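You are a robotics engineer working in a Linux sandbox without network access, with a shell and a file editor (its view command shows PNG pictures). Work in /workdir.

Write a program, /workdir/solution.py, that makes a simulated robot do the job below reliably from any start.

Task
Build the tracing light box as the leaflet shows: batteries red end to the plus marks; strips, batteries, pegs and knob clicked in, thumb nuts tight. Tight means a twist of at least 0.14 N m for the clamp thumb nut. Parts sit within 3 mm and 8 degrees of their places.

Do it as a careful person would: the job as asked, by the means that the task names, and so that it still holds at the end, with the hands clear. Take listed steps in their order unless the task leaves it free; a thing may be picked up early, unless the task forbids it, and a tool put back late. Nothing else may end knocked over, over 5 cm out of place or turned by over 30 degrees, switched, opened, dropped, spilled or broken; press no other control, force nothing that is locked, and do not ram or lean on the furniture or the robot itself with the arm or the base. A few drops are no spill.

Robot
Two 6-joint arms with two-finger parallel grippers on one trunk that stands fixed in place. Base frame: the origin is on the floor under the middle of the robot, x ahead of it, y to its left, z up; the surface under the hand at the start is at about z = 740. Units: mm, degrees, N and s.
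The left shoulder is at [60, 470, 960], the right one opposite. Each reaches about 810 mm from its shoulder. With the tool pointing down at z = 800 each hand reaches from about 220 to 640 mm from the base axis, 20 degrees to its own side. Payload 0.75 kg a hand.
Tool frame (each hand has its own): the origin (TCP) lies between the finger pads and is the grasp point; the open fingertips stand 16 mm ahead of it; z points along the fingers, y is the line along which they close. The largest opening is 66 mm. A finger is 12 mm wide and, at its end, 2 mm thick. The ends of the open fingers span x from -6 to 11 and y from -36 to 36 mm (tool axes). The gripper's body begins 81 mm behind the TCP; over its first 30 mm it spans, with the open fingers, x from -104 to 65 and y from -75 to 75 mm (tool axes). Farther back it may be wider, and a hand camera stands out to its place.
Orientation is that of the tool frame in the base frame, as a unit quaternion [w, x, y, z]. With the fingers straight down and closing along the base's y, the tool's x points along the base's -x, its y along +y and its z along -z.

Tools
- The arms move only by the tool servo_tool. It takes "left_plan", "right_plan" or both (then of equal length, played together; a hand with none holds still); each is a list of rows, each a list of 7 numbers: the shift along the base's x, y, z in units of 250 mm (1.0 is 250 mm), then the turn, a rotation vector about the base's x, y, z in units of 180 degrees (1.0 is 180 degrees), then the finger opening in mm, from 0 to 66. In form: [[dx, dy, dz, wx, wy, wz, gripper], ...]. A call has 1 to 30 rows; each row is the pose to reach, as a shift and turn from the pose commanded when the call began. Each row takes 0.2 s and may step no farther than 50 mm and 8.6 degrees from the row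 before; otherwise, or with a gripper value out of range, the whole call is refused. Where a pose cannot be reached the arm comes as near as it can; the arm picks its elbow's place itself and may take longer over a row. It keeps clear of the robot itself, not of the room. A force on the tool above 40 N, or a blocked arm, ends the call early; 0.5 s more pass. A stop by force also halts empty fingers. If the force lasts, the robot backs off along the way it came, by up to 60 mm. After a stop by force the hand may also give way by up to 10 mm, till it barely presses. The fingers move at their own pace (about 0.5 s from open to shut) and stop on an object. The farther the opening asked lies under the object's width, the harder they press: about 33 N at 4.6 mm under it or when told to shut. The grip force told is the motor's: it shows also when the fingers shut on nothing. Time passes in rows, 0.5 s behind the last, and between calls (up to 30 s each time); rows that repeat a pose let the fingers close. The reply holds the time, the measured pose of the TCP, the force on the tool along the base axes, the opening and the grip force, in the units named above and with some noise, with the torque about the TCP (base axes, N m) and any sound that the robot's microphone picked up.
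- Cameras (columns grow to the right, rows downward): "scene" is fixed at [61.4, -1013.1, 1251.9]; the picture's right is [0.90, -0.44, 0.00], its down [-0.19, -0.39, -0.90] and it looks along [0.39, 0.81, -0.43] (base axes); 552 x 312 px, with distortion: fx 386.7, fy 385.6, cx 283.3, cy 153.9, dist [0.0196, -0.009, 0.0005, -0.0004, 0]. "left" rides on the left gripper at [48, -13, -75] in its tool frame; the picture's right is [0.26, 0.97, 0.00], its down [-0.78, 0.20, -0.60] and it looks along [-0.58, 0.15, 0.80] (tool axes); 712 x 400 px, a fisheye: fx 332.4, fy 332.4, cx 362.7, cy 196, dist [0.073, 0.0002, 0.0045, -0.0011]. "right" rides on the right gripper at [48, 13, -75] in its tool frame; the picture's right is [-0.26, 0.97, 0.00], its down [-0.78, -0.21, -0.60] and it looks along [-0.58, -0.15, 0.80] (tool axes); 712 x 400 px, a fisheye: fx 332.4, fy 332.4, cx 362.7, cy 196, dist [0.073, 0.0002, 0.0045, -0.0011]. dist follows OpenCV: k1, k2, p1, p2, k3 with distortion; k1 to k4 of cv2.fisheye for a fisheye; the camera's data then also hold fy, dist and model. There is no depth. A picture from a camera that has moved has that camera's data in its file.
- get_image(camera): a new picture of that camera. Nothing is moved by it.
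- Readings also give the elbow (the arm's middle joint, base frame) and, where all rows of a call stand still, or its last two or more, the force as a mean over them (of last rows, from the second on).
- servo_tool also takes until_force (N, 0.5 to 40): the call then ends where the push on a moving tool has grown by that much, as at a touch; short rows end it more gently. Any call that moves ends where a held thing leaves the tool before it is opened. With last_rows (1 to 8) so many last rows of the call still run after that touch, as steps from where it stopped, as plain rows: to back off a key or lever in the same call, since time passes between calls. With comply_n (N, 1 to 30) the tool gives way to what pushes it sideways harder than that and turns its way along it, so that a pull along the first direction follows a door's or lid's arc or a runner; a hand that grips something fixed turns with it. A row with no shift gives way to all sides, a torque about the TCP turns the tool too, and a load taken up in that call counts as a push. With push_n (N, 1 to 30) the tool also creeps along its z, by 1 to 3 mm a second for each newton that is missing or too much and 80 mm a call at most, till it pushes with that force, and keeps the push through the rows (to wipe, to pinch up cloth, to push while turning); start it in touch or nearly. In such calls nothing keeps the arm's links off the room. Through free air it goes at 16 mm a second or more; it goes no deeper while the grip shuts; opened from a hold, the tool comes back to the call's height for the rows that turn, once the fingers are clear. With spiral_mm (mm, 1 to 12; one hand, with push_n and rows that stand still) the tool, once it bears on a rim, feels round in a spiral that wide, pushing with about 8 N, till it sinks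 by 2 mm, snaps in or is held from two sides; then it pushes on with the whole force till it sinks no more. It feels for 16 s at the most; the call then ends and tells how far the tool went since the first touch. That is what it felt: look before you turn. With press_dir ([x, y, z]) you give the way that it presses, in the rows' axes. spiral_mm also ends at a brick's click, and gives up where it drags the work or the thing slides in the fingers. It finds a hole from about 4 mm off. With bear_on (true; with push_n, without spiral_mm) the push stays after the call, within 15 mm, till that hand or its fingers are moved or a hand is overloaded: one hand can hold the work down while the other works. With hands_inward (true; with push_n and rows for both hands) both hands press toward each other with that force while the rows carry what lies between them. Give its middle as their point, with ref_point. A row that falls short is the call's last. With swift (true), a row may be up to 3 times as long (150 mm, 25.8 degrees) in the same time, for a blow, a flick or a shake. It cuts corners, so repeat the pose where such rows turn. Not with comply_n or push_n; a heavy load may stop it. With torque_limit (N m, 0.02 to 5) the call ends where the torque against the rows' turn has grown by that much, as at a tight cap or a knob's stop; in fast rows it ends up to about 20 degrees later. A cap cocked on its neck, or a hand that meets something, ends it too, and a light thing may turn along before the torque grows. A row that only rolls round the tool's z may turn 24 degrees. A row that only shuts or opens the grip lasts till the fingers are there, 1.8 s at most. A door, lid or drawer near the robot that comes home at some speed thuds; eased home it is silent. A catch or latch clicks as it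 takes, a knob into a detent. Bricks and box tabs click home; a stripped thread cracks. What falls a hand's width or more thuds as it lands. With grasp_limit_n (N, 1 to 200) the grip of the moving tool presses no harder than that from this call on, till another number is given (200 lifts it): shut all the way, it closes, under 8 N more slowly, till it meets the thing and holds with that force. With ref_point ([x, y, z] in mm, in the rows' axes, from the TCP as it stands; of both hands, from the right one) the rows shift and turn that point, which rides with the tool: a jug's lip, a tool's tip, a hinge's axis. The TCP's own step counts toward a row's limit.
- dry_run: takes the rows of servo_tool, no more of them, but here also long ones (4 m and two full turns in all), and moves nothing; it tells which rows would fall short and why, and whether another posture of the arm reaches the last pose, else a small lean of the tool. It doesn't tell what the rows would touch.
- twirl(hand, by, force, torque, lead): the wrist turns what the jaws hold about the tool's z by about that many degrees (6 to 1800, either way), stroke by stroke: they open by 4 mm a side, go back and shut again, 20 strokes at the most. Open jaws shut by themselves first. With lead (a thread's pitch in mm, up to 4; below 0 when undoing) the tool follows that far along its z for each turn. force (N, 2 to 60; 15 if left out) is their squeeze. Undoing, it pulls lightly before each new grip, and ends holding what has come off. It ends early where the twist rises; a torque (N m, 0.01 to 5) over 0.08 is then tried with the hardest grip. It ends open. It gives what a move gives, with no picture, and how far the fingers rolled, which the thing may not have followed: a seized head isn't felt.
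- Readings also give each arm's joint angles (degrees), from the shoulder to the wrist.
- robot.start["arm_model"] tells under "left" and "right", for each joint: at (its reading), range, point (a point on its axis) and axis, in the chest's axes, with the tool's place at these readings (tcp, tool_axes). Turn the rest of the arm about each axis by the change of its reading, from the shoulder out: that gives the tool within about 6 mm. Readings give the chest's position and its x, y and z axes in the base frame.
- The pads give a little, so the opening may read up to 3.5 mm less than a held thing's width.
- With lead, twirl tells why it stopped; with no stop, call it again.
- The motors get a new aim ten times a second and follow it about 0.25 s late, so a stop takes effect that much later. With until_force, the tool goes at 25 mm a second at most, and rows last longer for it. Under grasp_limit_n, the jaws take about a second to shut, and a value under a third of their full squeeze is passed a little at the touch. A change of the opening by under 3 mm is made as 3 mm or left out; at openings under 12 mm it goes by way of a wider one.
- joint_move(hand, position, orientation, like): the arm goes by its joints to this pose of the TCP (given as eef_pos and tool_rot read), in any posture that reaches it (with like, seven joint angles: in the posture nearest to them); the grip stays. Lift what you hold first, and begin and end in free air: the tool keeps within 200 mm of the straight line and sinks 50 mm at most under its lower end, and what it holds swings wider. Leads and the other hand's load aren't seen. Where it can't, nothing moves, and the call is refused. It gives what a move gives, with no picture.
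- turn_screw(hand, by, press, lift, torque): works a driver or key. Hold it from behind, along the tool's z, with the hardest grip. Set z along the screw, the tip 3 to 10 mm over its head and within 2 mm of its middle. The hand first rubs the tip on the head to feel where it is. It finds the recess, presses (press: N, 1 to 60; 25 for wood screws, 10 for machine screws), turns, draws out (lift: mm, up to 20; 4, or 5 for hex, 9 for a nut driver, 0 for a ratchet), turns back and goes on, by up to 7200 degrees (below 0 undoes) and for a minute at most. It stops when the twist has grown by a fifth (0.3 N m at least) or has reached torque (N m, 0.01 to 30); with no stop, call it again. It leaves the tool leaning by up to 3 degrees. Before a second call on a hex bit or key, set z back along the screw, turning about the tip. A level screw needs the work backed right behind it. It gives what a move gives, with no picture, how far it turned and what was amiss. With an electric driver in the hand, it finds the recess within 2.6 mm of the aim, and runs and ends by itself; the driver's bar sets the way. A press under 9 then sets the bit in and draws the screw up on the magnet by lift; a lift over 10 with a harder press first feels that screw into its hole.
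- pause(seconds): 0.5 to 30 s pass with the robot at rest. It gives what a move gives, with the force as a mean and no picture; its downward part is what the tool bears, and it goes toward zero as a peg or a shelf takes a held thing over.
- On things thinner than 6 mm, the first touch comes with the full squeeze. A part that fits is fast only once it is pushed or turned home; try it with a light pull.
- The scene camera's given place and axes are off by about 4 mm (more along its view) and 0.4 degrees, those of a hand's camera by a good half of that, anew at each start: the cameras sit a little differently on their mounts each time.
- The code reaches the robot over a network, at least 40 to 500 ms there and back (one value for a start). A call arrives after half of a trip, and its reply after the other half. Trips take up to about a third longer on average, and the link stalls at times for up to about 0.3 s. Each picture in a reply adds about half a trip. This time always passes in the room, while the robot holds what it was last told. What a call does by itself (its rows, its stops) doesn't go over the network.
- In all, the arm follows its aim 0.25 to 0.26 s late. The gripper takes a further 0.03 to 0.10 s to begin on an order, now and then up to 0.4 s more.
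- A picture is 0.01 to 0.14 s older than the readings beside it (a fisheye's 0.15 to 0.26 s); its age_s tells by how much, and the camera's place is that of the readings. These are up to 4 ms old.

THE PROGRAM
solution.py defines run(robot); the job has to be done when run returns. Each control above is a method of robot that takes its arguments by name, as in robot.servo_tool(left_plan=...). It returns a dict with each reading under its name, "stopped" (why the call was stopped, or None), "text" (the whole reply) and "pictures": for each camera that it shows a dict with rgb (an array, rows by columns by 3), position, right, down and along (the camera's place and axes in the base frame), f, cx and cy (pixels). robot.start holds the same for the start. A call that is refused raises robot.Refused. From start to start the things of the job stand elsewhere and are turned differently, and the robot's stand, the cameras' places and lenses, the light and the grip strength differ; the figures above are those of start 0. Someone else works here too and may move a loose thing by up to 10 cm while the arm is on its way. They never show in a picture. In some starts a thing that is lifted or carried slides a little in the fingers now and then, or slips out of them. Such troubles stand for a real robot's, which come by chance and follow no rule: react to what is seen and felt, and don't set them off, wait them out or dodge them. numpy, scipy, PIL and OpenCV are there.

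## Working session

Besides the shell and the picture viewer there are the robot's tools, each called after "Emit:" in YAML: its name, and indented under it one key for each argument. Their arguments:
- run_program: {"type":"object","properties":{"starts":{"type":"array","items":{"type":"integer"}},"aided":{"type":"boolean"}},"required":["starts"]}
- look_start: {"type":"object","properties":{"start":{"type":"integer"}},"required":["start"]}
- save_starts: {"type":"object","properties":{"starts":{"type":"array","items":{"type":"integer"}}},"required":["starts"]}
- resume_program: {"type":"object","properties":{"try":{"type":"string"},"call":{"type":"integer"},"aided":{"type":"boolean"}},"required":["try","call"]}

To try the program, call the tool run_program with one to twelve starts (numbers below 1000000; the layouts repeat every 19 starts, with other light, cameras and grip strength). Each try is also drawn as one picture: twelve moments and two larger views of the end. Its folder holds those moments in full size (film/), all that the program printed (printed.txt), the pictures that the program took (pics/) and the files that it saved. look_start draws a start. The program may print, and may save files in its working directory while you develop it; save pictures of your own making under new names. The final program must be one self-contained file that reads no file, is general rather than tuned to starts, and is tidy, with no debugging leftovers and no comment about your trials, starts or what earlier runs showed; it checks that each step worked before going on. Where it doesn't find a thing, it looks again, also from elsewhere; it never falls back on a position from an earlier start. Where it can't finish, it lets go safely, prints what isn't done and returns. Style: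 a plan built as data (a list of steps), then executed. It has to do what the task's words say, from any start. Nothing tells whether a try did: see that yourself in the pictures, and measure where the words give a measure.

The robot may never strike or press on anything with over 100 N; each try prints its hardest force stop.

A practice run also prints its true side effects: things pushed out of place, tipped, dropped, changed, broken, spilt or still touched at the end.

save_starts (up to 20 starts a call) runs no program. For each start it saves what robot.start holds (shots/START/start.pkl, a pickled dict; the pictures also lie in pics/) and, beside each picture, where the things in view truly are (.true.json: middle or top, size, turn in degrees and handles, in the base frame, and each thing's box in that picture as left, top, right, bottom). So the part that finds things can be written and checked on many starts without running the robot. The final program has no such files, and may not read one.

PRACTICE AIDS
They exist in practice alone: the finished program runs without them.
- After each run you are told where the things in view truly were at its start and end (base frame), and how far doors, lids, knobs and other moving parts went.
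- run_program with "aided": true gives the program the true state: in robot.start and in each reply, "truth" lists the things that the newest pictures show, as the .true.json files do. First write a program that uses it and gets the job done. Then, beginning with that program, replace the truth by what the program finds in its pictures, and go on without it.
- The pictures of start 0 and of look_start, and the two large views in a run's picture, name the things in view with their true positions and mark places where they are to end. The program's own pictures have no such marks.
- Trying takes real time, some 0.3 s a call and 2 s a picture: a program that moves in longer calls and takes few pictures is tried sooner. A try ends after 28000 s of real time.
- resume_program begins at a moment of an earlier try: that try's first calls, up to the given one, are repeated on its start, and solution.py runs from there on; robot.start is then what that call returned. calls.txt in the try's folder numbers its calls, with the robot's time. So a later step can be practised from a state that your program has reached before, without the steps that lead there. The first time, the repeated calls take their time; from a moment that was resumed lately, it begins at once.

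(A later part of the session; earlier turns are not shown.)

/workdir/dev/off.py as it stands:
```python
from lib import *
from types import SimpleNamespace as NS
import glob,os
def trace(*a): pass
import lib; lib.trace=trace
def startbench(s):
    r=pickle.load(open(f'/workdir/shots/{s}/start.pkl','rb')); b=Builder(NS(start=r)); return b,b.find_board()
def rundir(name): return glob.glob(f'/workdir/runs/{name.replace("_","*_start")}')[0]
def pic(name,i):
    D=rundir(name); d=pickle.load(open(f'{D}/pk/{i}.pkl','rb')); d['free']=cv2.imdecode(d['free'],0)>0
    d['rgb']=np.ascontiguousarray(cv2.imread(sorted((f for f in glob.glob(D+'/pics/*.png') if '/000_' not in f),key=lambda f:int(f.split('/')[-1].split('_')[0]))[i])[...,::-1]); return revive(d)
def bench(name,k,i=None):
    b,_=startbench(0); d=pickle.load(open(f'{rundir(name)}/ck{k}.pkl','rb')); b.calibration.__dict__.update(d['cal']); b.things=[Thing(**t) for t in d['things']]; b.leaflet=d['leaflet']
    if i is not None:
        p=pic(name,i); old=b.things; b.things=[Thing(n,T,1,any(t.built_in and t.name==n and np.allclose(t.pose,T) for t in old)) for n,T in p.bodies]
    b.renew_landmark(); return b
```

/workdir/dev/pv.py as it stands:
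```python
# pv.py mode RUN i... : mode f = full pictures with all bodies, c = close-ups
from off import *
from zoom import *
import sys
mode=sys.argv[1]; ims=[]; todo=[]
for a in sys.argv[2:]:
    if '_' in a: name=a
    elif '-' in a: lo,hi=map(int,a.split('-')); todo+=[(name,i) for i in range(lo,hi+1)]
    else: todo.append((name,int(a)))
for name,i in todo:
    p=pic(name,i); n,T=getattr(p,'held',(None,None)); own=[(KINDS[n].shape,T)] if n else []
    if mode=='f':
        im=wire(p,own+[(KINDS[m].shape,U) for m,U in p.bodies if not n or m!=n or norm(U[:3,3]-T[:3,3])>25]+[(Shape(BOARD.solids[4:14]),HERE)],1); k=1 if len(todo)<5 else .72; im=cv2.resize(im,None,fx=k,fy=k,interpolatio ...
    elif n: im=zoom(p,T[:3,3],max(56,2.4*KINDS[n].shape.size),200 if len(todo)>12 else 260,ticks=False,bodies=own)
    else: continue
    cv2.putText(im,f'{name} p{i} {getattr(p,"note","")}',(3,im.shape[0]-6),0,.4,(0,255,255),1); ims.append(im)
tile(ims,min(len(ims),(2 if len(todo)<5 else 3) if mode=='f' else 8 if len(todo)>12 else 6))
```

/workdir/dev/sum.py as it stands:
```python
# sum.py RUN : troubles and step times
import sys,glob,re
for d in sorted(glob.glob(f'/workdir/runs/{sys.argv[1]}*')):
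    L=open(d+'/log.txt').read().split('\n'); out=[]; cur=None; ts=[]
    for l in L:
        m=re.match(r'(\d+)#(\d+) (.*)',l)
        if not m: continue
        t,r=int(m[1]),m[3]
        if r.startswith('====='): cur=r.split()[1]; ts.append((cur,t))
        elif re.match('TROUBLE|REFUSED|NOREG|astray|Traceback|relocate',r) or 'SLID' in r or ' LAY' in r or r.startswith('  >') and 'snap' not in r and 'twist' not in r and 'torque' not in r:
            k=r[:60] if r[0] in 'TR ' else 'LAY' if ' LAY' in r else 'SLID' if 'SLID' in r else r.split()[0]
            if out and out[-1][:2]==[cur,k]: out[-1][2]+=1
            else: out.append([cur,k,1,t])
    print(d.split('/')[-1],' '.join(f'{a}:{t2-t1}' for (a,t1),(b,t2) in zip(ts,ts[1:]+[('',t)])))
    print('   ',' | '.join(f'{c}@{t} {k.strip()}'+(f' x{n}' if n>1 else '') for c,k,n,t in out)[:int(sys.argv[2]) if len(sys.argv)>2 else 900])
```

```bash
cd /workdir; python dev/sum.py 023 1100
```

```text
023_start20 0:44 1:151 2:44 3:45 4:49 5:48 6:83 7:39 8:41 9:90 10:455 11:38 12:96 13:41 14:171 15:365 16:190 17:200 18:108 19:93 20:103 21:41 22:35 23:0
    1@189 NOREG | 4@293 relocate | 6@389 NOREG x2 | 6@423 astray | 6@438 SLID | 6@438 astray | 9@544 LAY | 10@634 LAY x2 | 10@688 SLID | 10@700 LAY | 10@710 TROUBLE the strip cannot be taken x2 | 10@719 LAY x3 | 10@800 SLID | 10@810 LAY | 10@828 SLID | 10@840 LAY x3 | 10@892 SLID | 10@903 LAY x2 | 10@951 SLID | 10@964 TROUBLE the strip cannot be taken | 10@1012 NOREG | 10@1018 LAY | 12@1170 TROUBLE the scale bar does not sit in its place | 12@1207 SLID | 15@1468 astray x5 | 15@1527 TROUBLE the nut does not go into its place | 17@2023 astray | 18@2251 astray | 19@2298 LAY | 19@2323 SLID | 20@2391 LAY
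023_start21 0:41 1:107 2:42 3:53 4:41 5:49 6:47 7:43 8:49 9:676 10:868 11:42 12:36 13:42 14:179 15:224 16:182 17:190 18:219 19:141 20:134 21:40 22:45 23:0
    8@446 SLID | 9@472 LAY | 9@478 NOREG | 9@478 LAY | 9@481 NOREG | 9@504 LAY x3 | 9@594 relocate | 9@594 LAY | 9@624 TROUBLE the strip cannot be taken | 9@629 LAY x6 | 9@794 SLID | 9@803 LAY | 9@815 SLID | 9@824 LAY x2 | 9@858 SLID | 9@868 TROUBLE the strip cannot be taken | 9@870 LAY x3 | 9@954 SLID | 9@963 LAY | 9@999 SLID | 9@1023 LAY x2 | 10@1148 TROUBLE the strip cannot be taken | 10@1157 LAY x3 | 10@1229 SLID | 10@1238 LAY | 10@1250 SLID | 10@1260 LAY x5 | 10@1382 TROUBLE the strip cannot be taken | 10@1400 NOREG x2 | 10@1446 LAY x5 | 10@1622 SLID | 10@1631 LAY | 10@1661 SLID | 10@1677 LAY x3 | 10@1749 TROUBLE the strip cannot be taken | 10@1760 LAY x9 | 10@1970 TROUBLE the strip cannot be taken | 10@1987 SLID | 18@2911 LAY x2 | 18@2998 TROUBLE the fingers missed the round peg | 18@3016 relocate | 18@3016 LAY x2 | 19@3130 LAY | 19@3154 SLID | 20@3271 LAY x2
023_start22 0:49 1:164 2:51 3:48 4:46 5:53 6:109 7:87 8:171 9:87 10:704
    1@163 NOREG x2 | 3@269 relocate | 5@363 relocate | 6@411 LAY | 6@490 SLID | 7@520 LAY | 8@607 LAY x2 | 8@674 TROUBLE the strip cannot be taken | 8@724 SLID | 8@751 astray | 9@778 LAY | 10@870 NOREG x2 | 10@920 LAY | 10@933 relocate | 10@946 NOREG | 10@946 relocate x3 | 10@971 TROUBLE the strip is not where it was | 10@983 NOREG x2 | 10@1033 LAY | 10@1046 NOREG | 10@1046 relocate | 10@1051 NOREG | 10@1051 relocate x3 | 10@1076 TROUBLE the strip is not where it was | 10@1088 NOREG x2 | 10@1137 LAY | 10@1151 relocate | 10@1164 NOREG | 10@1164 relocate x3 | 10@1190 TROUBLE the strip is not where it was | 10@1200 NOREG x2 | 10@1250 LAY | 10@1266 NOREG | 10@1266 relocate | 10@1271 NOREG |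 10@1271 relocate x3 | 10@1294 TROUBLE the strip is not where it was | 10@1305 NOREG x2 | 10@1355 LAY | 10@1371 NOREG | 10@1371 relocate | 10@1376 NOREG | 10@1376 relocate x3 | 10@1401 TROUBLE the strip is not where it was | 10@1413 NOREG x2 | 10@1463 LAY | 10@1479 NOREG | 10@1479 relocate | 10@1484 NOREG | 10@1484 relocate x3 | 10@1508 TROUBLE the strip is not where it was | 10@1518 NOREG x2 | 10@1569 TRO
023_start24 0:41 1:89 2:57 3:37 4:50 5:44 6:44 7:43 8:38 9:43 10:72 11:34 12:51 13:40 14:162 15:197 16:171 17:244 18:116 19:1102 20:1421 21:134 22:32 23:0
    2@136 relocate x2 | 5@278 relocate | 10@496 LAY | 10@510 SLID | 15@1030 > stopped in row 5 (left hand): the held thing left the to | 16@1061 SLID | 17@1213 LAY x2 | 17@1303 astray | 18@1457 LAY x3 | 18@1553 SLID | 19@1573 LAY x8 | 19@1744 SLID | 19@1754 LAY | 19@1775 TROUBLE the flat peg cannot be taken | 19@1778 LAY | 19@1862 astray x5 | 19@1986 TROUBLE the flat peg does not go into its place | 19@2061 astray x5 | 19@2185 TROUBLE the flat peg does not go into its place | 19@2255 astray x5 | 19@2379 TROUBLE the flat peg does not go into its place | 19@2459 astray x5 | 19@2582 TROUBLE the flat peg does not go into its place | 19@2657 SLID | 20@2675 LAY x3 | 20@2736 SLID | 20@2744 LAY x6 | 20@2876 TROUBLE the flat peg cannot be taken | 20@2879 LAY x3 | 20@2936 SLID | 20@2945 LAY x6 | 20@3075 TROUBLE the flat peg cannot be taken | 20@3125 NOREG x2 | 20@3131 LAY x9 | 20@3315 TROUBLE the flat peg cannot be taken | 20@3318 LAY x9 | 20@3522 TROUBLE the flat peg cannot be taken | 20@3525 LAY x9 | 20@3723 TROUBLE the flat peg cannot be taken | 20@3773 NOREG x2 | 20@3778 LAY x9 | 20@3960 TROUB
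023_start25 0:47 1:163 2:49 3:43 4:55 5:57 6:97 7:130 8:92 9:839 10:135 11:37 12:79 13:35 14:204 15:182 16:190 17:187 18:250
    1@162 NOREG x2 | 2@217 relocate | 4@312 NOREG | 5@366 relocate | 6@414 LAY | 7@511 LAY | 7@573 TROUBLE the strip cannot be taken | 8@641 LAY | 8@710 SLID | 9@733 LAY | 9@743 relocate | 9@749 LAY x2 | 9@801 SLID | 9@827 LAY x6 | 9@1007 TROUBLE the strip cannot be taken | 9@1010 LAY x7 | 9@1193 SLID | 9@1211 LAY | 9@1231 SLID | 9@1242 LAY | 9@1245 TROUBLE the strip cannot be taken | 9@1257 LAY x4 | 9@1354 SLID | 9@1365 LAY | 9@1379 SLID | 9@1389 LAY x4 | 9@1485 TROUBLE the strip cannot be taken | 9@1488 LAY | 10@1572 LAY x2 | 11@1727 SLID | 12@1793 SLID | 12@1793 astray | 18@2621 LAY x2 | 18@2722 SLID | 18@2722 astray | 18@2724 SLID | 18@2756 astray x2 | 18@2822 SLID | 18@2822 astray x2 | 18@2857 TROUBLE the round peg does not go into its place | 18@2859 TROUBLE there is no room for the fingers x4 | 18@2869 NOREG | 18@2869 TROUBLE there is no room for the fingers | 18@2871 NOREG | 18@2871 TROUBLE there is no room for the fingers
023_start27 0:46 1:104 2:56 3:56 4:38 5:48 6:88 7:82 8:88 9:117 10:139
    2@156 relocate | 3@217 relocate | 6@348 LAY x4 | 7@436 LAY | 8@518 LAY | 9@606 LAY x5 | 9@644 SLID | 9@674 TROUBLE the strip cannot be taken | 10@723 TROUBLE the strip cannot be taken | 10@733 NOREG | 10@733 TROUBLE the strip cannot be taken | 10@736 NOREG | 10@736 TROUBLE the strip cannot be taken | 10@739 NOREG x3 | 10@792 TROUBLE the strip cannot be taken | 10@796 NOREG | 10@796 TROUBLE the strip cannot be taken | 10@799 NOREG | 10@799 TROUBLE the strip cannot be taken | 10@802 NOREG x3 | 10@862 TROUBLE the strip cannot be taken
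023_start38 0:43 1:90 2:46 3:45 4:47 5:47 6:42 7:37 8:39 9:59 10:53 11:172 12:45 13:37 14:175 15:212 16:209 17:197 18:212 19:535 20:125 21:227 22:32 23:0
    8@415 SLID | 10@516 SLID | 11@576 TROUBLE the fingers missed the panel | 11@590 NOREG | 11@629 astray x2 | 11@663 TROUBLE a place is out of reach | 11@700 SLID | 15@1175 > stopped in row 5 (left hand): the held thing left the to | 16@1189 LAY | 17@1398 LAY | 18@1595 LAY x2 | 18@1621 SLID | 18@1631 LAY | 18@1724 astray x2 | 18@1788 SLID | 19@1807 LAY | 19@1830 TROUBLE the fingers missed the flat peg | 19@1838 LAY | 19@1921 SLID | 19@1921 astray x5 | 19@2020 TROUBLE the flat peg does not go into its place | 19@2099 astray x5 | 19@2217 TROUBLE the flat peg does not go into its place | 19@2292 astray | 20@2342 LAY | 20@2358 relocate | 20@2358 LAY x2 | 21@2467 LAY | 21@2478 relocate x4 | 21@2505 TROUBLE the knob is not where it was | 21@2552 NOREG | 21@2558 LAY x3
023_start45 0:42 1:141 2:46 3:50 4:39 5:44 6:68 7:226 8:81 9:88 10:1741
    1@142 NOREG x2 | 6@362 LAY | 7@430 LAY | 7@506 SLID | 7@506 astray x5 | 7@601 TROUBLE the strip does not go into its place | 8@656 LAY | 9@737 LAY x2 | 9@807 SLID | 10@825 LAY | 10@848 SLID | 10@857 LAY x8 | 10@1084 TROUBLE the strip cannot be taken | 10@1095 LAY x9 | 10@1324 TROUBLE the strip cannot be taken | 10@1336 LAY x9 | 10@1572 > stopped in row 7 (left hand): the held thing left the to | 10@1572 TROUBLE the strip slipped out of the fingers | 10@1590 relocate | 10@1590 LAY x2 | 10@1641 SLID | 10@1650 LAY | 10@1663 SLID | 10@1672 LAY | 10@1685 SLID | 10@1694 LAY | 10@1704 SLID | 10@1713 LAY | 10@1726 SLID | 10@1734 LAY | 10@1747 SLID | 10@1756 LAY | 10@1767 SLID | 10@1776 LAY | 10@1787 SLID | 10@1796 TROUBLE the strip cannot be taken | 10@1807 NOREG x2 | 10@1848 LAY | 10@1863 SLID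 | 10@1871 LAY | 10@1892 SLID | 10@1904 LAY x2 | 10@1957 SLID | 10@1966 LAY x5 | 10@2084 TROUBLE the strip cannot be taken | 10@2086 LAY x9 | 10@2332 TROUBLE the strip cannot be taken | 10@2334 LAY x9 | 10@2566 TROUBLE the strip cannot be taken
```

```bash
cd /workdir; f(){ ./lg $1 $2 | grep -E "move|TROUB|relocate" | sed 's/#[0-9]* move//; s/  */ /g' | cut -c1-135 | head -$3; echo; }; f 023_45 10 12; f 023_25 9 13; f 023_21 9 9; f 023_24 20 10; f 023_27 9 8; f 023_20 10 8
```

```text
825 strip [132.6 -390. -3.3] t90 w1.12 right c34.2 tilt0/0 w13 j26/26 tip[0. 2.5 0. ] LAY[-160. -153.] lean0
857 strip [-160.1 -153.1 5.2] t88 w1.52 right c10.8 tilt2/52 w13 j26/26 tip[-25. -1. 0.] LAY[-160. -153.] lean38
901 strip [-164.9 -148.6 5.5] t89 w1.33 left c35.4 tilt5/5 w13 j26/26 tip[-24.8 -2.5 0. ] LAY[-128. -121.] lean0
937 strip [-127.6 -123.7 5.3] t92 w1.37 left c33.9 tilt3/5 w13 j26/26 tip[24.8 2.5 0. ] LAY[-128. -121.] lean0
959 strip [-128.6 -120.5 5.8] t91 w1.39 right c33.7 tilt1/0 w13 j26/26 tip[0. 2.5 0. ] LAY[-160. -153.] lean0
991 strip [-161. -153.4 5.3] t91 w1.47 right c33.8 tilt4/5 w13 j26/26 tip[0.2 2.5 0. ] LAY[-160. -153.] lean0
1011 strip [-161.7 -155.2 5.3] t90 w1.42 right c33.7 tilt1/0 w13 j26/26 tip[-25. 2.5 0. ] LAY[-160. -153.] lean0
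1032 strip [-159.8 -153. 5.5] t91 w1.42 right c33.8 tilt5/5 w13 j26/26 tip[-0.2 -2.5 0. ] LAY[-160. -153.] lean0
1052 strip [-160.8 -154.2 5.4] t90 w1.47 left c34.6 tilt6/5 w13 j26/26 tip[-24.8 -2.5 0. ] LAY[-128. -121.] lean0
1084#539 TROUBLE the strip cannot be taken
1095 strip [-127.5 -122.3 5.6] t88 w1.48 right c33.8 tilt2/0 w13 j26/26 tip[0. 2.5 0. ] LAY[-160. -153.] lean0
1119 strip [-161.4 -155.8 5.2] t90 w1.46 right c33.9 tilt4/5 w13 j26/26 tip[0.2 2.5 0. ] LAY[-160. -153.] lean0

733 strip [-13.8 -426.5 -3.3] t178 w1.19 right c42.1 tilt11/51 w12 j19/25 tip[19.9 0. -0.5] LAY[-144. -129.] lean40
743#337 relocate strip [-38.6 -487.7 -2.8] t179 w0.01 p92 m0.65 True
749 strip [-38. -487.6 -2.8] t89 w1.32 right c32.6 tilt1/0 w13 j26/26 tip[0. 2.5 0. ] LAY[-144. -129.] lean0
779 strip [-144.1 -127. 4. ] t87 w1.46 right c9.0 tilt3/52 w13 j26/26 tip[-0. -1. 0.] LAY[-144. -129.] lean38
827 strip [-162.4 -141.3 5.9] t89 w1.29 right c32.6 tilt1/0 w13 j26/26 tip[-0. -2.5 0. ] LAY[-144. -129.] lean0
856 strip [-144.4 -129.6 4.8] t88 w1.42 right c8.1 tilt2/52 w13 j26/26 tip[0. 1. 0.] LAY[-144. -129.] lean38
891 strip [-148.6 -127.7 6. ] t90 w1.30 right c32.8 tilt5/5 w13 j26/26 tip[0.2 2.5 0. ] LAY[-144. -129.] lean0
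918 strip [-144.3 -128.9 4.6] t87 w1.45 right c33.2 tilt3/0 w13 j26/26 tip[0. 2.5 0. ] LAY[-144. -129.] lean0
942 strip [-143.9 -128.9 4.6] t87 w1.46 right c8.5 tilt3/52 w13 j26/26 tip[-25. 1. 0.] LAY[-144. -129.] lean38
978 strip [-150.4 -126.5 6. ] t90 w1.28 right c32.8 tilt5/5 w13 j26/26 tip[0.2 2.5 0. ] LAY[-144. -129.] lean0
1007#464 TROUBLE the strip cannot be taken
1010 strip [-131.6 -445.7 -4.2] t90 w1.25 right c34.4 tilt0/0 w13 j26/26 tip[0. 2.5 0. ] LAY[-168. -97.] lean0
1040 strip [-167.8 -96.6 4.1] t87 w1.46 right c34.7 tilt4/0 w13 j26/26 tip[0. 1. 0.] LAY[-168. -97.] lean0

472 strip [217.3 -391.2 -3.8] t178 w1.24 right c44.1 tilt6/50 w12 j25/25 tip[-19.9 0. 1. ] LAY[-144. -161.] lean40
478 strip [220.1 -389.2 -3.1] t88 w1.34 right c34.5 tilt6/5 w13 j26/26 tip[24.8 2.5 0. ] LAY[-128. 31.] lean0
504 strip [-128.2 32. 5.2] t87 w1.51 left c33.9 tilt3/0 w13 j26/26 tip[-25. 2.5 0. ] LAY[-128. 31.] lean0
539 strip [-127.5 30. 5.1] t86 w1.43 right c14.6 tilt4/52 w13 j26/26 tip[-25. -1. 0.] LAY[0. -361.] lean38
588 strip [-2.2 -367.4 5.9] t87 w1.54 None
588 strip [92.5 -399.6 -3.6] t179 w1.20 right c46.8 tilt5/50 w12 j25/25 tip[-20.1 0. 1. ] LAY[0. -225.] lean40
594#287 relocate strip [83. -416.4 -2.8] t91 w-0.25 AMB p62 m0.79 True
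594 strip [83.6 -417.4 -3.7] t99 w1.33 right c42.5 tilt13/53 w13 j30/26 tip[-25.1 0.5 0. ] LAY[0. -225.] lean38
624 strip [-2.2 -367.4 5.9] t87 w1.54 None

2675 flat peg [-200.4 -179.2 3.3] t89 w1.23 right c9.6 tilt1/0 w18.0 j31/31 tip[-1. 0. -0.] LAY[-200. -177.] lean0
2701 flat peg [-200.3 -176.3 3.4] t89 w1.29 right c9.6 tilt1/0 w18.0 j31/31 tip[-1. 0. -0.] LAY[-200. -177.] lean0
2723 flat peg [-198.7 -176.5 3.4] t90 w1.28 right c9.6 tilt1/0 w18.0 j31/31 tip[-1. 0. -0.] LAY[-200. -177.] lean0
2744 flat peg [-200.2 -177. 3.4] t89 w1.27 right c9.6 tilt1/0 w18.0 j31/31 tip[-1. 0. -0.] LAY[-200. -177.] lean0
2766 flat peg [-199.5 -177.5 3.3] t89 w1.28 right c9.6 tilt1/0 w18.0 j31/31 tip[-1. 0. -0.] LAY[-200. -177.] lean0
2788 flat peg [-200.2 -177.2 3.3] t90 w1.28 right c9.6 tilt1/0 w18.0 j31/31 tip[-1. 0. -0.] LAY[-200. -177.] lean0
2811 flat peg [-200.8 -178. 3.4] t89 w1.28 right c9.6 tilt1/0 w18.0 j31/31 tip[-1. 0. -0.] LAY[-200. -177.] lean0
2832 flat peg [-200.2 -177.3 3.2] t89 w1.28 right c9.6 tilt1/0 w18.0 j31/31 tip[-1. 0. -0.] LAY[-200. -177.] lean0
2854 flat peg [-200.4 -176.7 3.3] t89 w1.28 right c9.6 tilt1/0 w18.0 j31/31 tip[-1. 0. -0.] LAY[-200. -177.] lean0
2876#1281 TROUBLE the flat peg cannot be taken

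606 strip [113.6 -488.4 -3.4] t5 w1.36 right c3.4 tilt5/0 w12 j25/25 tip[0. 0. -1.] LAY[-120. -49.] lean0
617 strip [105.5 -506.5 -2.8] t11 w1.48 right c3.6 tilt11/0 w12 j25/25 tip[0. 0. -1.] LAY[-120. -49.] lean0
620 strip [102.1 -515.5 -3.7] t9 w1.21 right c3.6 tilt9/0 w12 j25/25 tip[0. 0. -1.] LAY[-120. -49.] lean0
623 strip [113.2 -487.4 -3.1] t14 w1.43 right c4.1 tilt15/5 w12 j25/25 tip[-0. 0. 0.5] LAY[-120. -49.] lean0
626 strip [109.4 -497. -3.6] t11 w1.34 right c3.9 tilt12/5 w12 j25/25 tip[0.1 0. -1. ] LAY[-120. -49.] lean0
654 strip [-119. -47.1 7.7] t3 w1.57 left c1.3 tilt7/5 w12 j25/25 tip[0.2 0. -2.5]
667 strip [-117.4 -36.2 8.2] t1 w1.40 left c1.2 tilt1/0 w12 j25/25 tip[0. 0. -4.]
669 strip [-118.8 -46.4 7.7] t3 w1.48 left c1.3 tilt5/5 w12 j25/25 tip[0.2 0. -2.5]

634 strip [175.9 -341.8 -2.6] t88 w1.01 right c35.0 tilt2/0 w13 j26/26 tip[0. 2.5 0. ] LAY[-120. -65.] lean0
668 strip [-118.8 -64.7 3.9] t86 w1.46 right c7.9 tilt4/52 w13 j26/26 tip[0. 1. 0.] LAY[0. -361.] lean38
700 strip [-22. -363.6 6. ] t88 w1.25 right c33.9 tilt2/0 w13 j26/26 tip[0. 2.5 0. ] LAY[-120. -65.] lean0
710 strip [19. -365.2 6.1] t87 w1.55 None
710#349 TROUBLE the strip cannot be taken
716 strip [18.9 -365.3 5.9] t87 w1.45 None
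716#351 TROUBLE the strip cannot be taken
719 strip [19. -365.2 6.1] t87 w1.41 right c34.1 tilt3/0 w13 j26/26 tip[-25. -2.5 0. ] LAY[-120. -65.] lean0
```

```bash
cd /workdir; g(){ ./lg $1 $2 | awk -F'#' -v a=$3 -v b=$4 '$1>=a && $1<=b' | sed 's/#[0-9]*//; s/  */ /g' | cut -c1-130; echo; }; g 023_24 19 1775 1895; g 023_38 19 1855 1950; g 023_25 18 2660 2760; g 023_20 15 1440 1490; g 023_45 7 460 530
```

```text
1775 refit flat peg [-200.1 -179.1 3.2] t90 w1.28 p172 m0.63
1775 TROUBLE the flat peg cannot be taken
1778 refit flat peg [-200.4 -179.2 3.3] t89 w1.23 p173 m0.65
1778 move flat peg [30.2 119.8 3.8] t90 w1.21 left c14.1 tilt20/2 w18.0 j31/31 tip[0.9 0. 0.3] LAY[-200. 119.] lean18
1788 refit flat peg [31.4 119.1 3.5] t90 w1.28 p174 m0.52
1793 miss [0.4 -0.5 0.1]
1801 held 0.52 [-0.2 0.2 1.1 0.1 -0.6 0. ] p175 m0.71 o 16.9
1812 refit flat peg [-198.7 119.3 3.3] t90 w1.30 p176 m0.65
1812 move flat peg [-198.7 119.3 3.3] t90 w1.30 right c10.0 tilt40/50 w18.0 j31/31 tip[-1.5 0. 1.3]
1825 refit flat peg [-199.3 120. 3.7] t90 w1.24 p177 m0.59
1830 miss [-0.1 -1. -1.1]
1841 held 0.68 [0.2 0.1 -0.4 -0. 0.3 0. ] p178 m0.57 o 16.9
1851 feel 1 [0.1 0.8 5.5] F2 16.9
1858 feel 2 [0.2 1. 4.9] F0 16.9
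1862 push 7 [-0.1 0.2 5. ] F4 16.9
1862 held 0.71 [0.3 0.1 -0.7 0. -2.5 -0. ] p179 m0.59 o 16.9
1862 astray [0.6 5.6 2.8]
1864 held 0.71 [0.1 -0. 0.1 -0. 2.5 0.2] p180 m0.60 o 16.8
1874 feel 1 [0.4 0.8 5.8] F1 16.8
1881 feel 2 [0.6 0.7 5.8] F1 16.8
1889 feel 3 [0.7 0.7 5.7] F-0 16.8
1892 push 7 [0.5 -0.1 5.3] F3 16.8
1892 held 0.72 [-0.2 -0. -0.2 0. -2.2 0. ] p181 m0.63 o 16.8
1892 astray [0.4 5.8 2.2]
1894 held 0.70 [0.4 0.1 -0.5 0. 0.3 0.1] p182 m0.61 o 16.8

1855 miss [0.6 -0.2 -1. ]
1862 held 0.51 [-0. -0.1 1.3 -0. -1. 0. ] p150 m0.76 o 16.8
1872 refit flat peg [-201.4 -177.6 3.3] t90 w1.29 p151 m0.74
1872 move flat peg [-201.4 -177.6 3.3] t90 w1.29 right c9.9 tilt45/45 w18.0 j31/31 tip[1.4 0. 1.4]
1876 refit flat peg [-201.7 -178.2 3.2] t90 w1.19 p152 m0.75
1888 miss [-0.1 0.5 -1.4]
1899 held 0.58 [-0.4 -0.1 0.5 0. 1.9 0.1] p153 m0.73 o 16.8
1910 feel 1 [1.1 0.3 5.3] F-1 16.8
1918 feel 2 [0.5 0.4 4.9] F1 16.8
1921 push 7 [-0.4 -0. 4.8] F4 16.8
1921 held 0.59 [-1.6 -0.5 3.2 0. -5.7 0.5] SLID p154 m0.70 o 16.8
1921 astray [4. 4.5 5.9]
1924 held 0.58 [-0.2 -0.2 0.4 0. -0.5 0. ] p155 m0.51 o 16.8
1928 feel 0 [-0.2 0.2 5.3] F1 16.8
1930 feel 0 [0.1 0.2 3.7] F0 16.8
1934 push 7 [-1.5 -0.6 3.6] F6 16.8
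1934 held 0.53 [0.3 0.1 -0.9 -0. 3.3 0. ] p156 m0.69 o 16.8
1934 astray [1.7 5.7 3.5]
1936 held 0.70 [0.2 0.2 -0.3 -0. 1. 0.1] p157 m0.65 o 16.8
1940 feel 0 [0. 0.5 5.6] F0 16.8
1948 feel 1 [-0.1 0.7 5.6] F-0 16.8

2661 refit round peg [-150.9 214.7 5.5] t92 w1.28 p256 m0.73
2661 move round peg [-150.9 214.7 5.5] t92 w1.28 left c8.0 tilt47/45 w12 j25/25 tip[0. -0.7 -0.7]
2666 refit round peg [-151.2 214.6 5.6] t92 w0.80 p257 m0.74
2671 refit round peg [-151.2 214.7 5.9] t93 w1.04 p258 m0.77
2680 miss [0.4 -0.2 -0.1]
2692 held 0.53 [-0.3 0. -0.6 0. 0.9 -0. ] p259 m0.45 o 9.9
2702 feel 1 [2.5 -0.5 8.3] F-0 9.9
2710 feel 2 [2.1 -0.8 8.2] F1 9.9
2718 feel 3 [2.4 -0.4 8.2] F1 9.9
2722 push 7 [0.1 1.4 6.1] F5 10.4
2722 held 0.48 [-1.3 0.2 1.9 -0. 7.3 -0. ] SLID p260 m0.44 o 10.4
2722 astray [1.4 6.6 7.6]
2724 held 0.67 [0.7 -0.2 -0.4 0.4 5.6 -1.4] SLID p261 m0.44 o 10.4
2736 feel 1 [0.5 -0.1 5.8] F3 10.4
2744 feel 2 [0.5 -1.2 5.1] F0 10.4
2752 feel 3 [0.5 -1.4 5. ] F2 10.4
2756 push 7 [-0. -0.6 4.5] F6 10.4
2756 held 0.50 [-0.4 0.1 -0.4 -0. 1.1 0.1] p262 m0.59 o 10.4
2756 astray [0.5 6. 1.1]
2758 held 0.51 [0.1 0.1 -0.1 -0. 0.5 0.1] p263 m0.53 o 10.4

1446 refit nut [-158.4 106.2 5.7] t1 w1.56 p164 m0.71
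1450 miss [-1.1 -0.1 1. ]
1458 held 0.56 [0.4 0.1 -0.4 0.1 3.7 -0.1] p165 m0.66 o 18.7
1468 feel 1 [3.8 -0.1 6.9] F3 18.7
1468 held 0.54 [0.2 -0. -0.3 0. 0.6 -0. ] p166 m0.64 o 18.7
1468 astray [3.4 7.1 0.2]
1470 held 0.54 [0. -0. -0.1 -0. 0.4 0. ] p167 m0.63 o 18.7
1480 feel 1 [3. -0.1 7.1] F1 18.7
1480 held 0.55 [0.1 -0. -0.1 0. 0. -0. ] p168 m0.64 o 18.7
1480 astray [2.9 7.2 0.2]
1482 held 0.55 [-0.1 -0. 0.1 0. 0.3 -0. ] p169 m0.62 o 18.7

462 refit strip [-159.4 -153.5 7.1] t4 w1.49 p61 m0.64
462 move strip [-159.4 -153.5 7.1] t4 w1.49 left c1.4 tilt12/10 w12 j25/25 tip[0.4 0. -2.5]
474 refit strip [-162.1 -142.8 8.9] t2 w1.55 p62 m0.60
474 move strip [-162.1 -142.8 8.9] t2 w1.55 left c1.2 tilt8/10 w12 j25/25 tip[0.4 0. -2.5]
475 refit strip [-161.6 -142.5 9.1] t6 w1.54 p63 m0.63
480 miss [-0.9 -0.4 -0.8]
488 held 0.43 [-2. -0. 1.6 0. -3.2 0. ] p64 m0.65 o 10.8
498 feel 1 [0. -0.8 5.1] F-0 10.8
506 feel 2 [0.8 -1.2 3.7] F1 10.8
506 held 0.54 [-0.2 0.3 -1.2 -3.3 -5.2 0.4] SLID p65 m0.69 o 10.8
506 astray [1.6 9.9 6.5]
508 held 0.55 [-0.2 0.1 0.4 -0.3 -0.4 0.1] p66 m0.67 o 10.8
518 feel 1 [-0. 0.1 3.9] F-0 10.8
518 held 0.48 [0.5 -0. -1.6 -0. -4.6 -0.8] p67 m0.67 o 10.8
518 astray [0.8 9.4 4.6]
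520 held 0.50 [-0.2 -0. 0.3 -0.1 -0.4 0.2] p68 m0.69 o 10.8
530 feel 1 [-0.7 0.2 5.2] F-1 10.8
```

```bash
cd /workdir; ./py dev/pv.py c 023_24 178 179 181 023_38 153 154 156 023_25 259 260 262 023_20 165 166 168 023_45 61 62 63 64 65 67; ./lg 023_24 19 | tail -14 | sed 's/#[0-9]*//; s/  */ /g' | cut -c1-130;  grep -hE "^[0-9#]* (push|feel)" <(./lg 023_20 18 20; ./lg 023_21 18 20) | sed 's/#[0-9]*//; s/  */ /g' | awk '{printf "%s%s:%s ",substr($2,1,1),$3,$(NF-2)}'
```

```text
2605 move flat peg [-139.1 -296.6 15.8] t1 w1.24 right c5.4 tilt30/30 w7.0 j20/20 tip[0. 1.2 -2.2]
2609 refit flat peg [-139.3 -296.7 15.8] t0 w1.30 p230 m0.74
2614 miss [-0.1 0.4 -0.7]
2628 held 0.58 [-0.7 0. -0.1 0. -0.9 0. ] p231 m0.61 o 6.8
2638 feel 1 [0.6 -0.2 7.3] F-0 6.8
2646 feel 2 [0.7 -0.1 7.1] F2 6.8
2653 feel 3 [0.7 -0. 7.1] F1 6.8
2657 push 7 [0.6 -0. 6.3] F5 6.8
2657 held 0.72 [-0.6 -0.1 1.6 0.2 -0.4 0.2] SLID p232 m0.63 o 6.8
2660 push 9 [0.2 -0.6 4.6] F9 6.8
2664 push 14 [-0.2 -0.9 4.1] F12 6.8
2667 > heard: snap
2667 push 19 [-0.5 -0.9 0.7] F14 6.8
2675 inspect [0.5 0.4 3.1] w0.70 f0.62 p233 m0.63
f1:5.9] f2:5.5] f3:6.1] p7:5.1] f1:6.2] f2:5.8] f3:5.5] p7:4.3] p9:3.7] p14:0.2] f0:5.6] f1:4.9] p7:3.7] p9:2.7] p14:] f1:] f2:4.7] p7:] p9:3.8] p14:2.8] p19:] f1:5.4] f2:5.2] f3:5.2] p7:3.1] p9:0.4] f1:] f2:4.6] p7:4.2] p9:3.1] p14:0.8] p19:-0.6] p9:0.1] p15:-2.4] f1:5.1] f2:4.7] p7:4.5] p9:3.8] p14:1.3] p19:-2.1] 
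```

View /workdir/v/a.png

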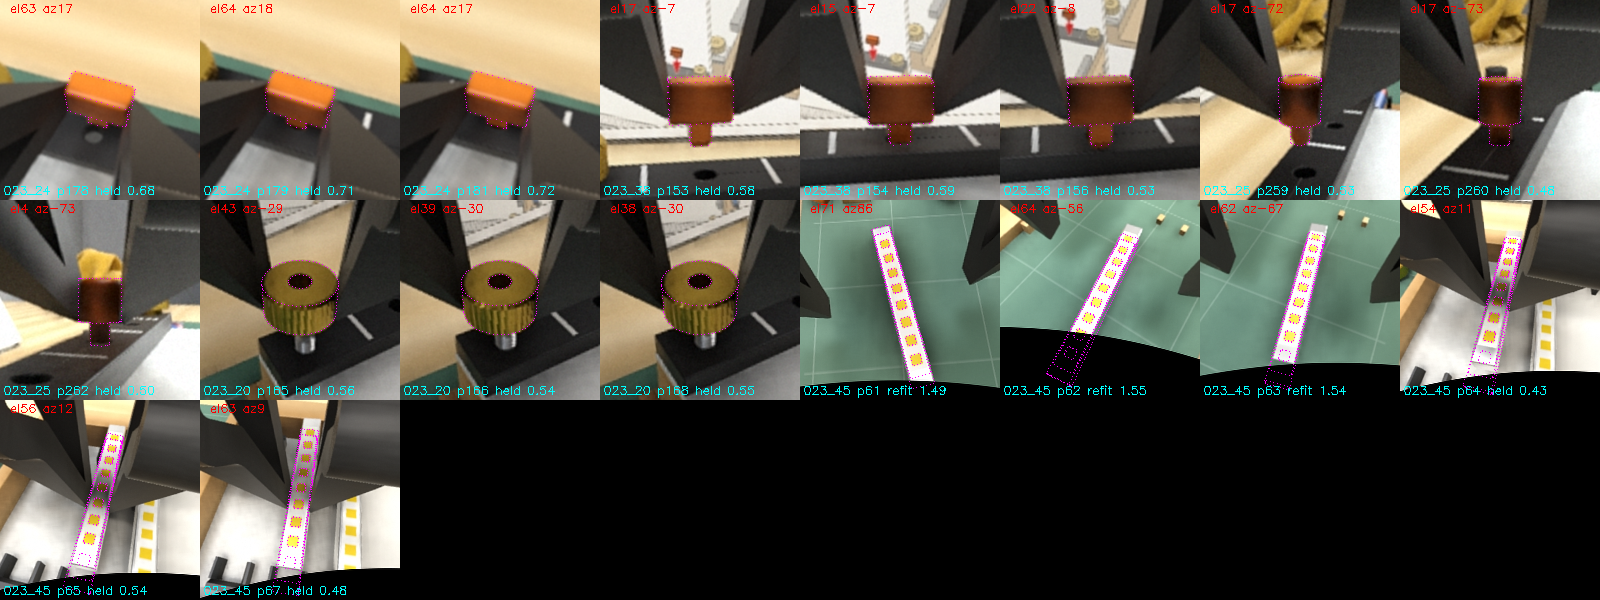

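```bash
cd /workdir; g(){ ./lg $1 $2 | awk -F'#' -v a=$3 -v b=$4 '$1>=a && $1<=b' | sed 's/#[0-9]*//; s/  */ /g' | cut -c1-140; echo; }; g 023_22 10 860 975; g 023_27 10 720 737; g 023_38 11 555 730; g 023_38 21 2460 2560;  g 023_24 15 1020 1045
```

```text
865 ===== 10 click in LED strip 5
870 NOREG p103 0.00
914 NOREG p113 0.00
920 stock missing [] weak ['strip [-219.1 515.4 -2.5] t178 w0.80']
920 move strip [-219.1 515.4 -2.5] t178 w0.80 left c48.0 tilt20/20 w12 j25/25 tip[0.9 0. 2.3] LAY[-160. -153.] lean0
933 refit strip [-219.1 515.4 -2.5] t178 w0.10 AMB p116 m0.39
933 relocate strip [-147.2 411.6 -2.4] t90 w0.10 AMB p116 m0.39 True
933 refit strip [-147.6 411.6 -2.4] t90 w0.78 p116 m0.39
946 NOREG p117 0.00
946 refit strip [-147.6 411.6 -2.4] t90 w0.11 p117 m0.00
946 relocate strip [-147.6 411.6 -2.4] t90 w0.11 p117 m0.00 False
957 refit strip [-147.6 411.6 -2.4] t90 w0.06 p118 m0.54
957 relocate strip [-50.2 287.6 8.9] t178 w0.06 p118 m0.54 True
957 refit strip [-47.8 292. 16. ] t89 w0.86 p118 m0.54
971 refit strip [-47.8 292. 16. ] t89 w0.23 p119 m0.65
971 relocate strip [-47.8 292. 16. ] t89 w0.23 p119 m0.65 False
971 TROUBLE the strip is not where it was

723 ===== 10 click in LED strip 5
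723 move strip [216.8 -265.5 -3.5] t88 w1.11 None
723 TROUBLE the strip cannot be taken
733 NOREG p81 0.00
733 refit strip [216.4 -265. -3.7] t88 w1.24 p81 m0.00
733 move strip [216.4 -265. -3.7] t88 w1.24 None
733 TROUBLE the strip cannot be taken
736 NOREG p82 0.00
736 refit strip [217. -264.7 -3.8] t88 w1.25 p82 m0.00
736 move strip [217. -264.7 -3.8] t88 w1.25 None
736 TROUBLE the strip cannot be taken

557 refit panel [30.5 304.3 6.4] t8 w1.18 p59 m0.63
574 miss [-4. -0.7 -3.6]
576 TROUBLE the fingers missed the panel
587 refit panel [34.8 308.8 3.9] t5 w1.06 p60 m0.75
587 move panel [34.8 308.8 3.9] t5 w1.06 left c4.7 tilt19/15 w10 j23/23 tip[0.3 85. 6. ]
590 NOREG p61 0.03
590 refit panel [36.4 309.3 6.4] t7 w1.15 p61 m0.03
594 miss [-0.9 0.4 -1. ]
602 held 0.30 [-1.4 -0.1 0.7 -0.1 0.5 -0.2] p62 m0.85 o 9.4
606 feel 0 [0.7 0.4 15.5] F0 9.4
614 feel 1 [1.5 -0.8 8.3] F-0 9.4
622 feel 2 [1.2 -3.2 7.1] F1 9.4
629 feel 3 [0.5 -1.4 7.4] F2 9.4
629 held 0.33 [-2. 0. 0. -0.2 -6.6 -0. ] p63 m0.85 o 9.4
629 astray [2.9 17.8 6.9]
632 held 0.34 [-0.3 0. 0.5 -0.1 -0.8 0.2] p64 m0.85 o 9.4
637 feel 0 [-0.2 0.3 11.9] F1 9.5
645 feel 1 [-0.1 0.2 9.3] F-1 9.4
652 feel 2 [0.4 -0.9 7.4] F0 9.4
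660 feel 3 [0.6 -1. 7.8] F0 9.4
660 held 0.33 [-1.3 -0. -0.7 -0.2 -6.7 -0.1] p65 m0.84 o 9.4
660 astray [2.2 18. 6.7]
663 held 0.30 [-0.3 0. 0.4 -0.1 -0.4 0. ] p66 m0.86 o 9.4
663 TROUBLE a place is out of reach
665 held 0.29 [-0. 0.1 0.5 0.2 -0.2 0.1] p67 m0.86 o 9.4
682 refit panel [21.4 304.4 6.6] t8 w1.15 p68 m0.76
682 move panel [21.4 304.4 6.6] t8 w1.15 left c4.7 tilt13/15 w10 j23/23 tip[0.3 85. 6. ]
684 refit panel [23.2 303.7 7.7] t8 w1.18 p69 m0.75
688 miss [-0.7 -0.4 1.1]
700 held 0.62 [-10.9 -0.1 -1.4 -0.3 -0.4 0.1] SLID p70 m0.70 o 9.4
705 feel 0 [1.7 1. 16.6] F-1 9.4
707 feel 0 [2. 0.4 11.9] F0 9.4
708 feel 0 [1.9 0.4 7. ] F-1 9.4
710 feel 0 [1.9 0.6 2.4] F-2 9.4
712 feel 0 [2.2 0.4 0.8] F-0 9.4
712 held 0.69 [-3.1 0.3 0.2 -0.3 -0.5 -0.2] p71 m0.70 o 9.4
720 inspect [1. 0. 0.6] w1.40 f0.68 p72 m0.74

2467 ===== 21 click on the knob
2467 move knob [-119.3 224.3 10.9] t90 w1.42 left c2.8 tilt30/20 w22 j35/35 tip[0. -4.8 -2.8] LAY[-128. 31.] lean40
2478 refit knob [-119.3 224.3 10.9] t90 w0.22 p195 m0.84
2478 relocate knob [-119.3 224.3 10.9] t90 w0.22 p195 m0.84 False
2485 refit knob [-119.3 224.3 10.9] t90 w0.18 p196 m0.78
2485 relocate knob [-119.3 224.3 10.9] t90 w0.18 p196 m0.78 False
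2494 refit knob [-119.3 224.3 10.9] t90 w0.14 p197 m0.77
2494 relocate knob [-119.3 224.3 10.9] t90 w0.14 p197 m0.77 False
2505 refit knob [-119.3 224.3 10.9] t90 w0.12 p198 m0.81
2505 relocate knob [-119.3 224.3 10.9] t90 w0.12 p198 m0.81 False
2505 TROUBLE the knob is not where it was
2552 NOREG p209 0.00
2558 stock missing [] weak []
2558 move knob [-126.1 -418.6 1.6] t91 w1.20 right c3.9 tilt26/25 w22 j35/35 tip[0. -5. -2.3] LAY[-128. 31.] lean40

1021 > stopped in row 6 (left hand): the torque grew by the amount asked; the commanded pose is now the measured one
1027 nut [69.9 77.9 47.7] w1.36 f0.45 p105 m0.69
1027 held back
1030 > stopped in row 5 (left hand): the held thing left the tool; the commanded pose is now the measured one
1035 nut [70. 77.8 47.5] w1.35 f0.47 p106 m0.68
1035 held back
```

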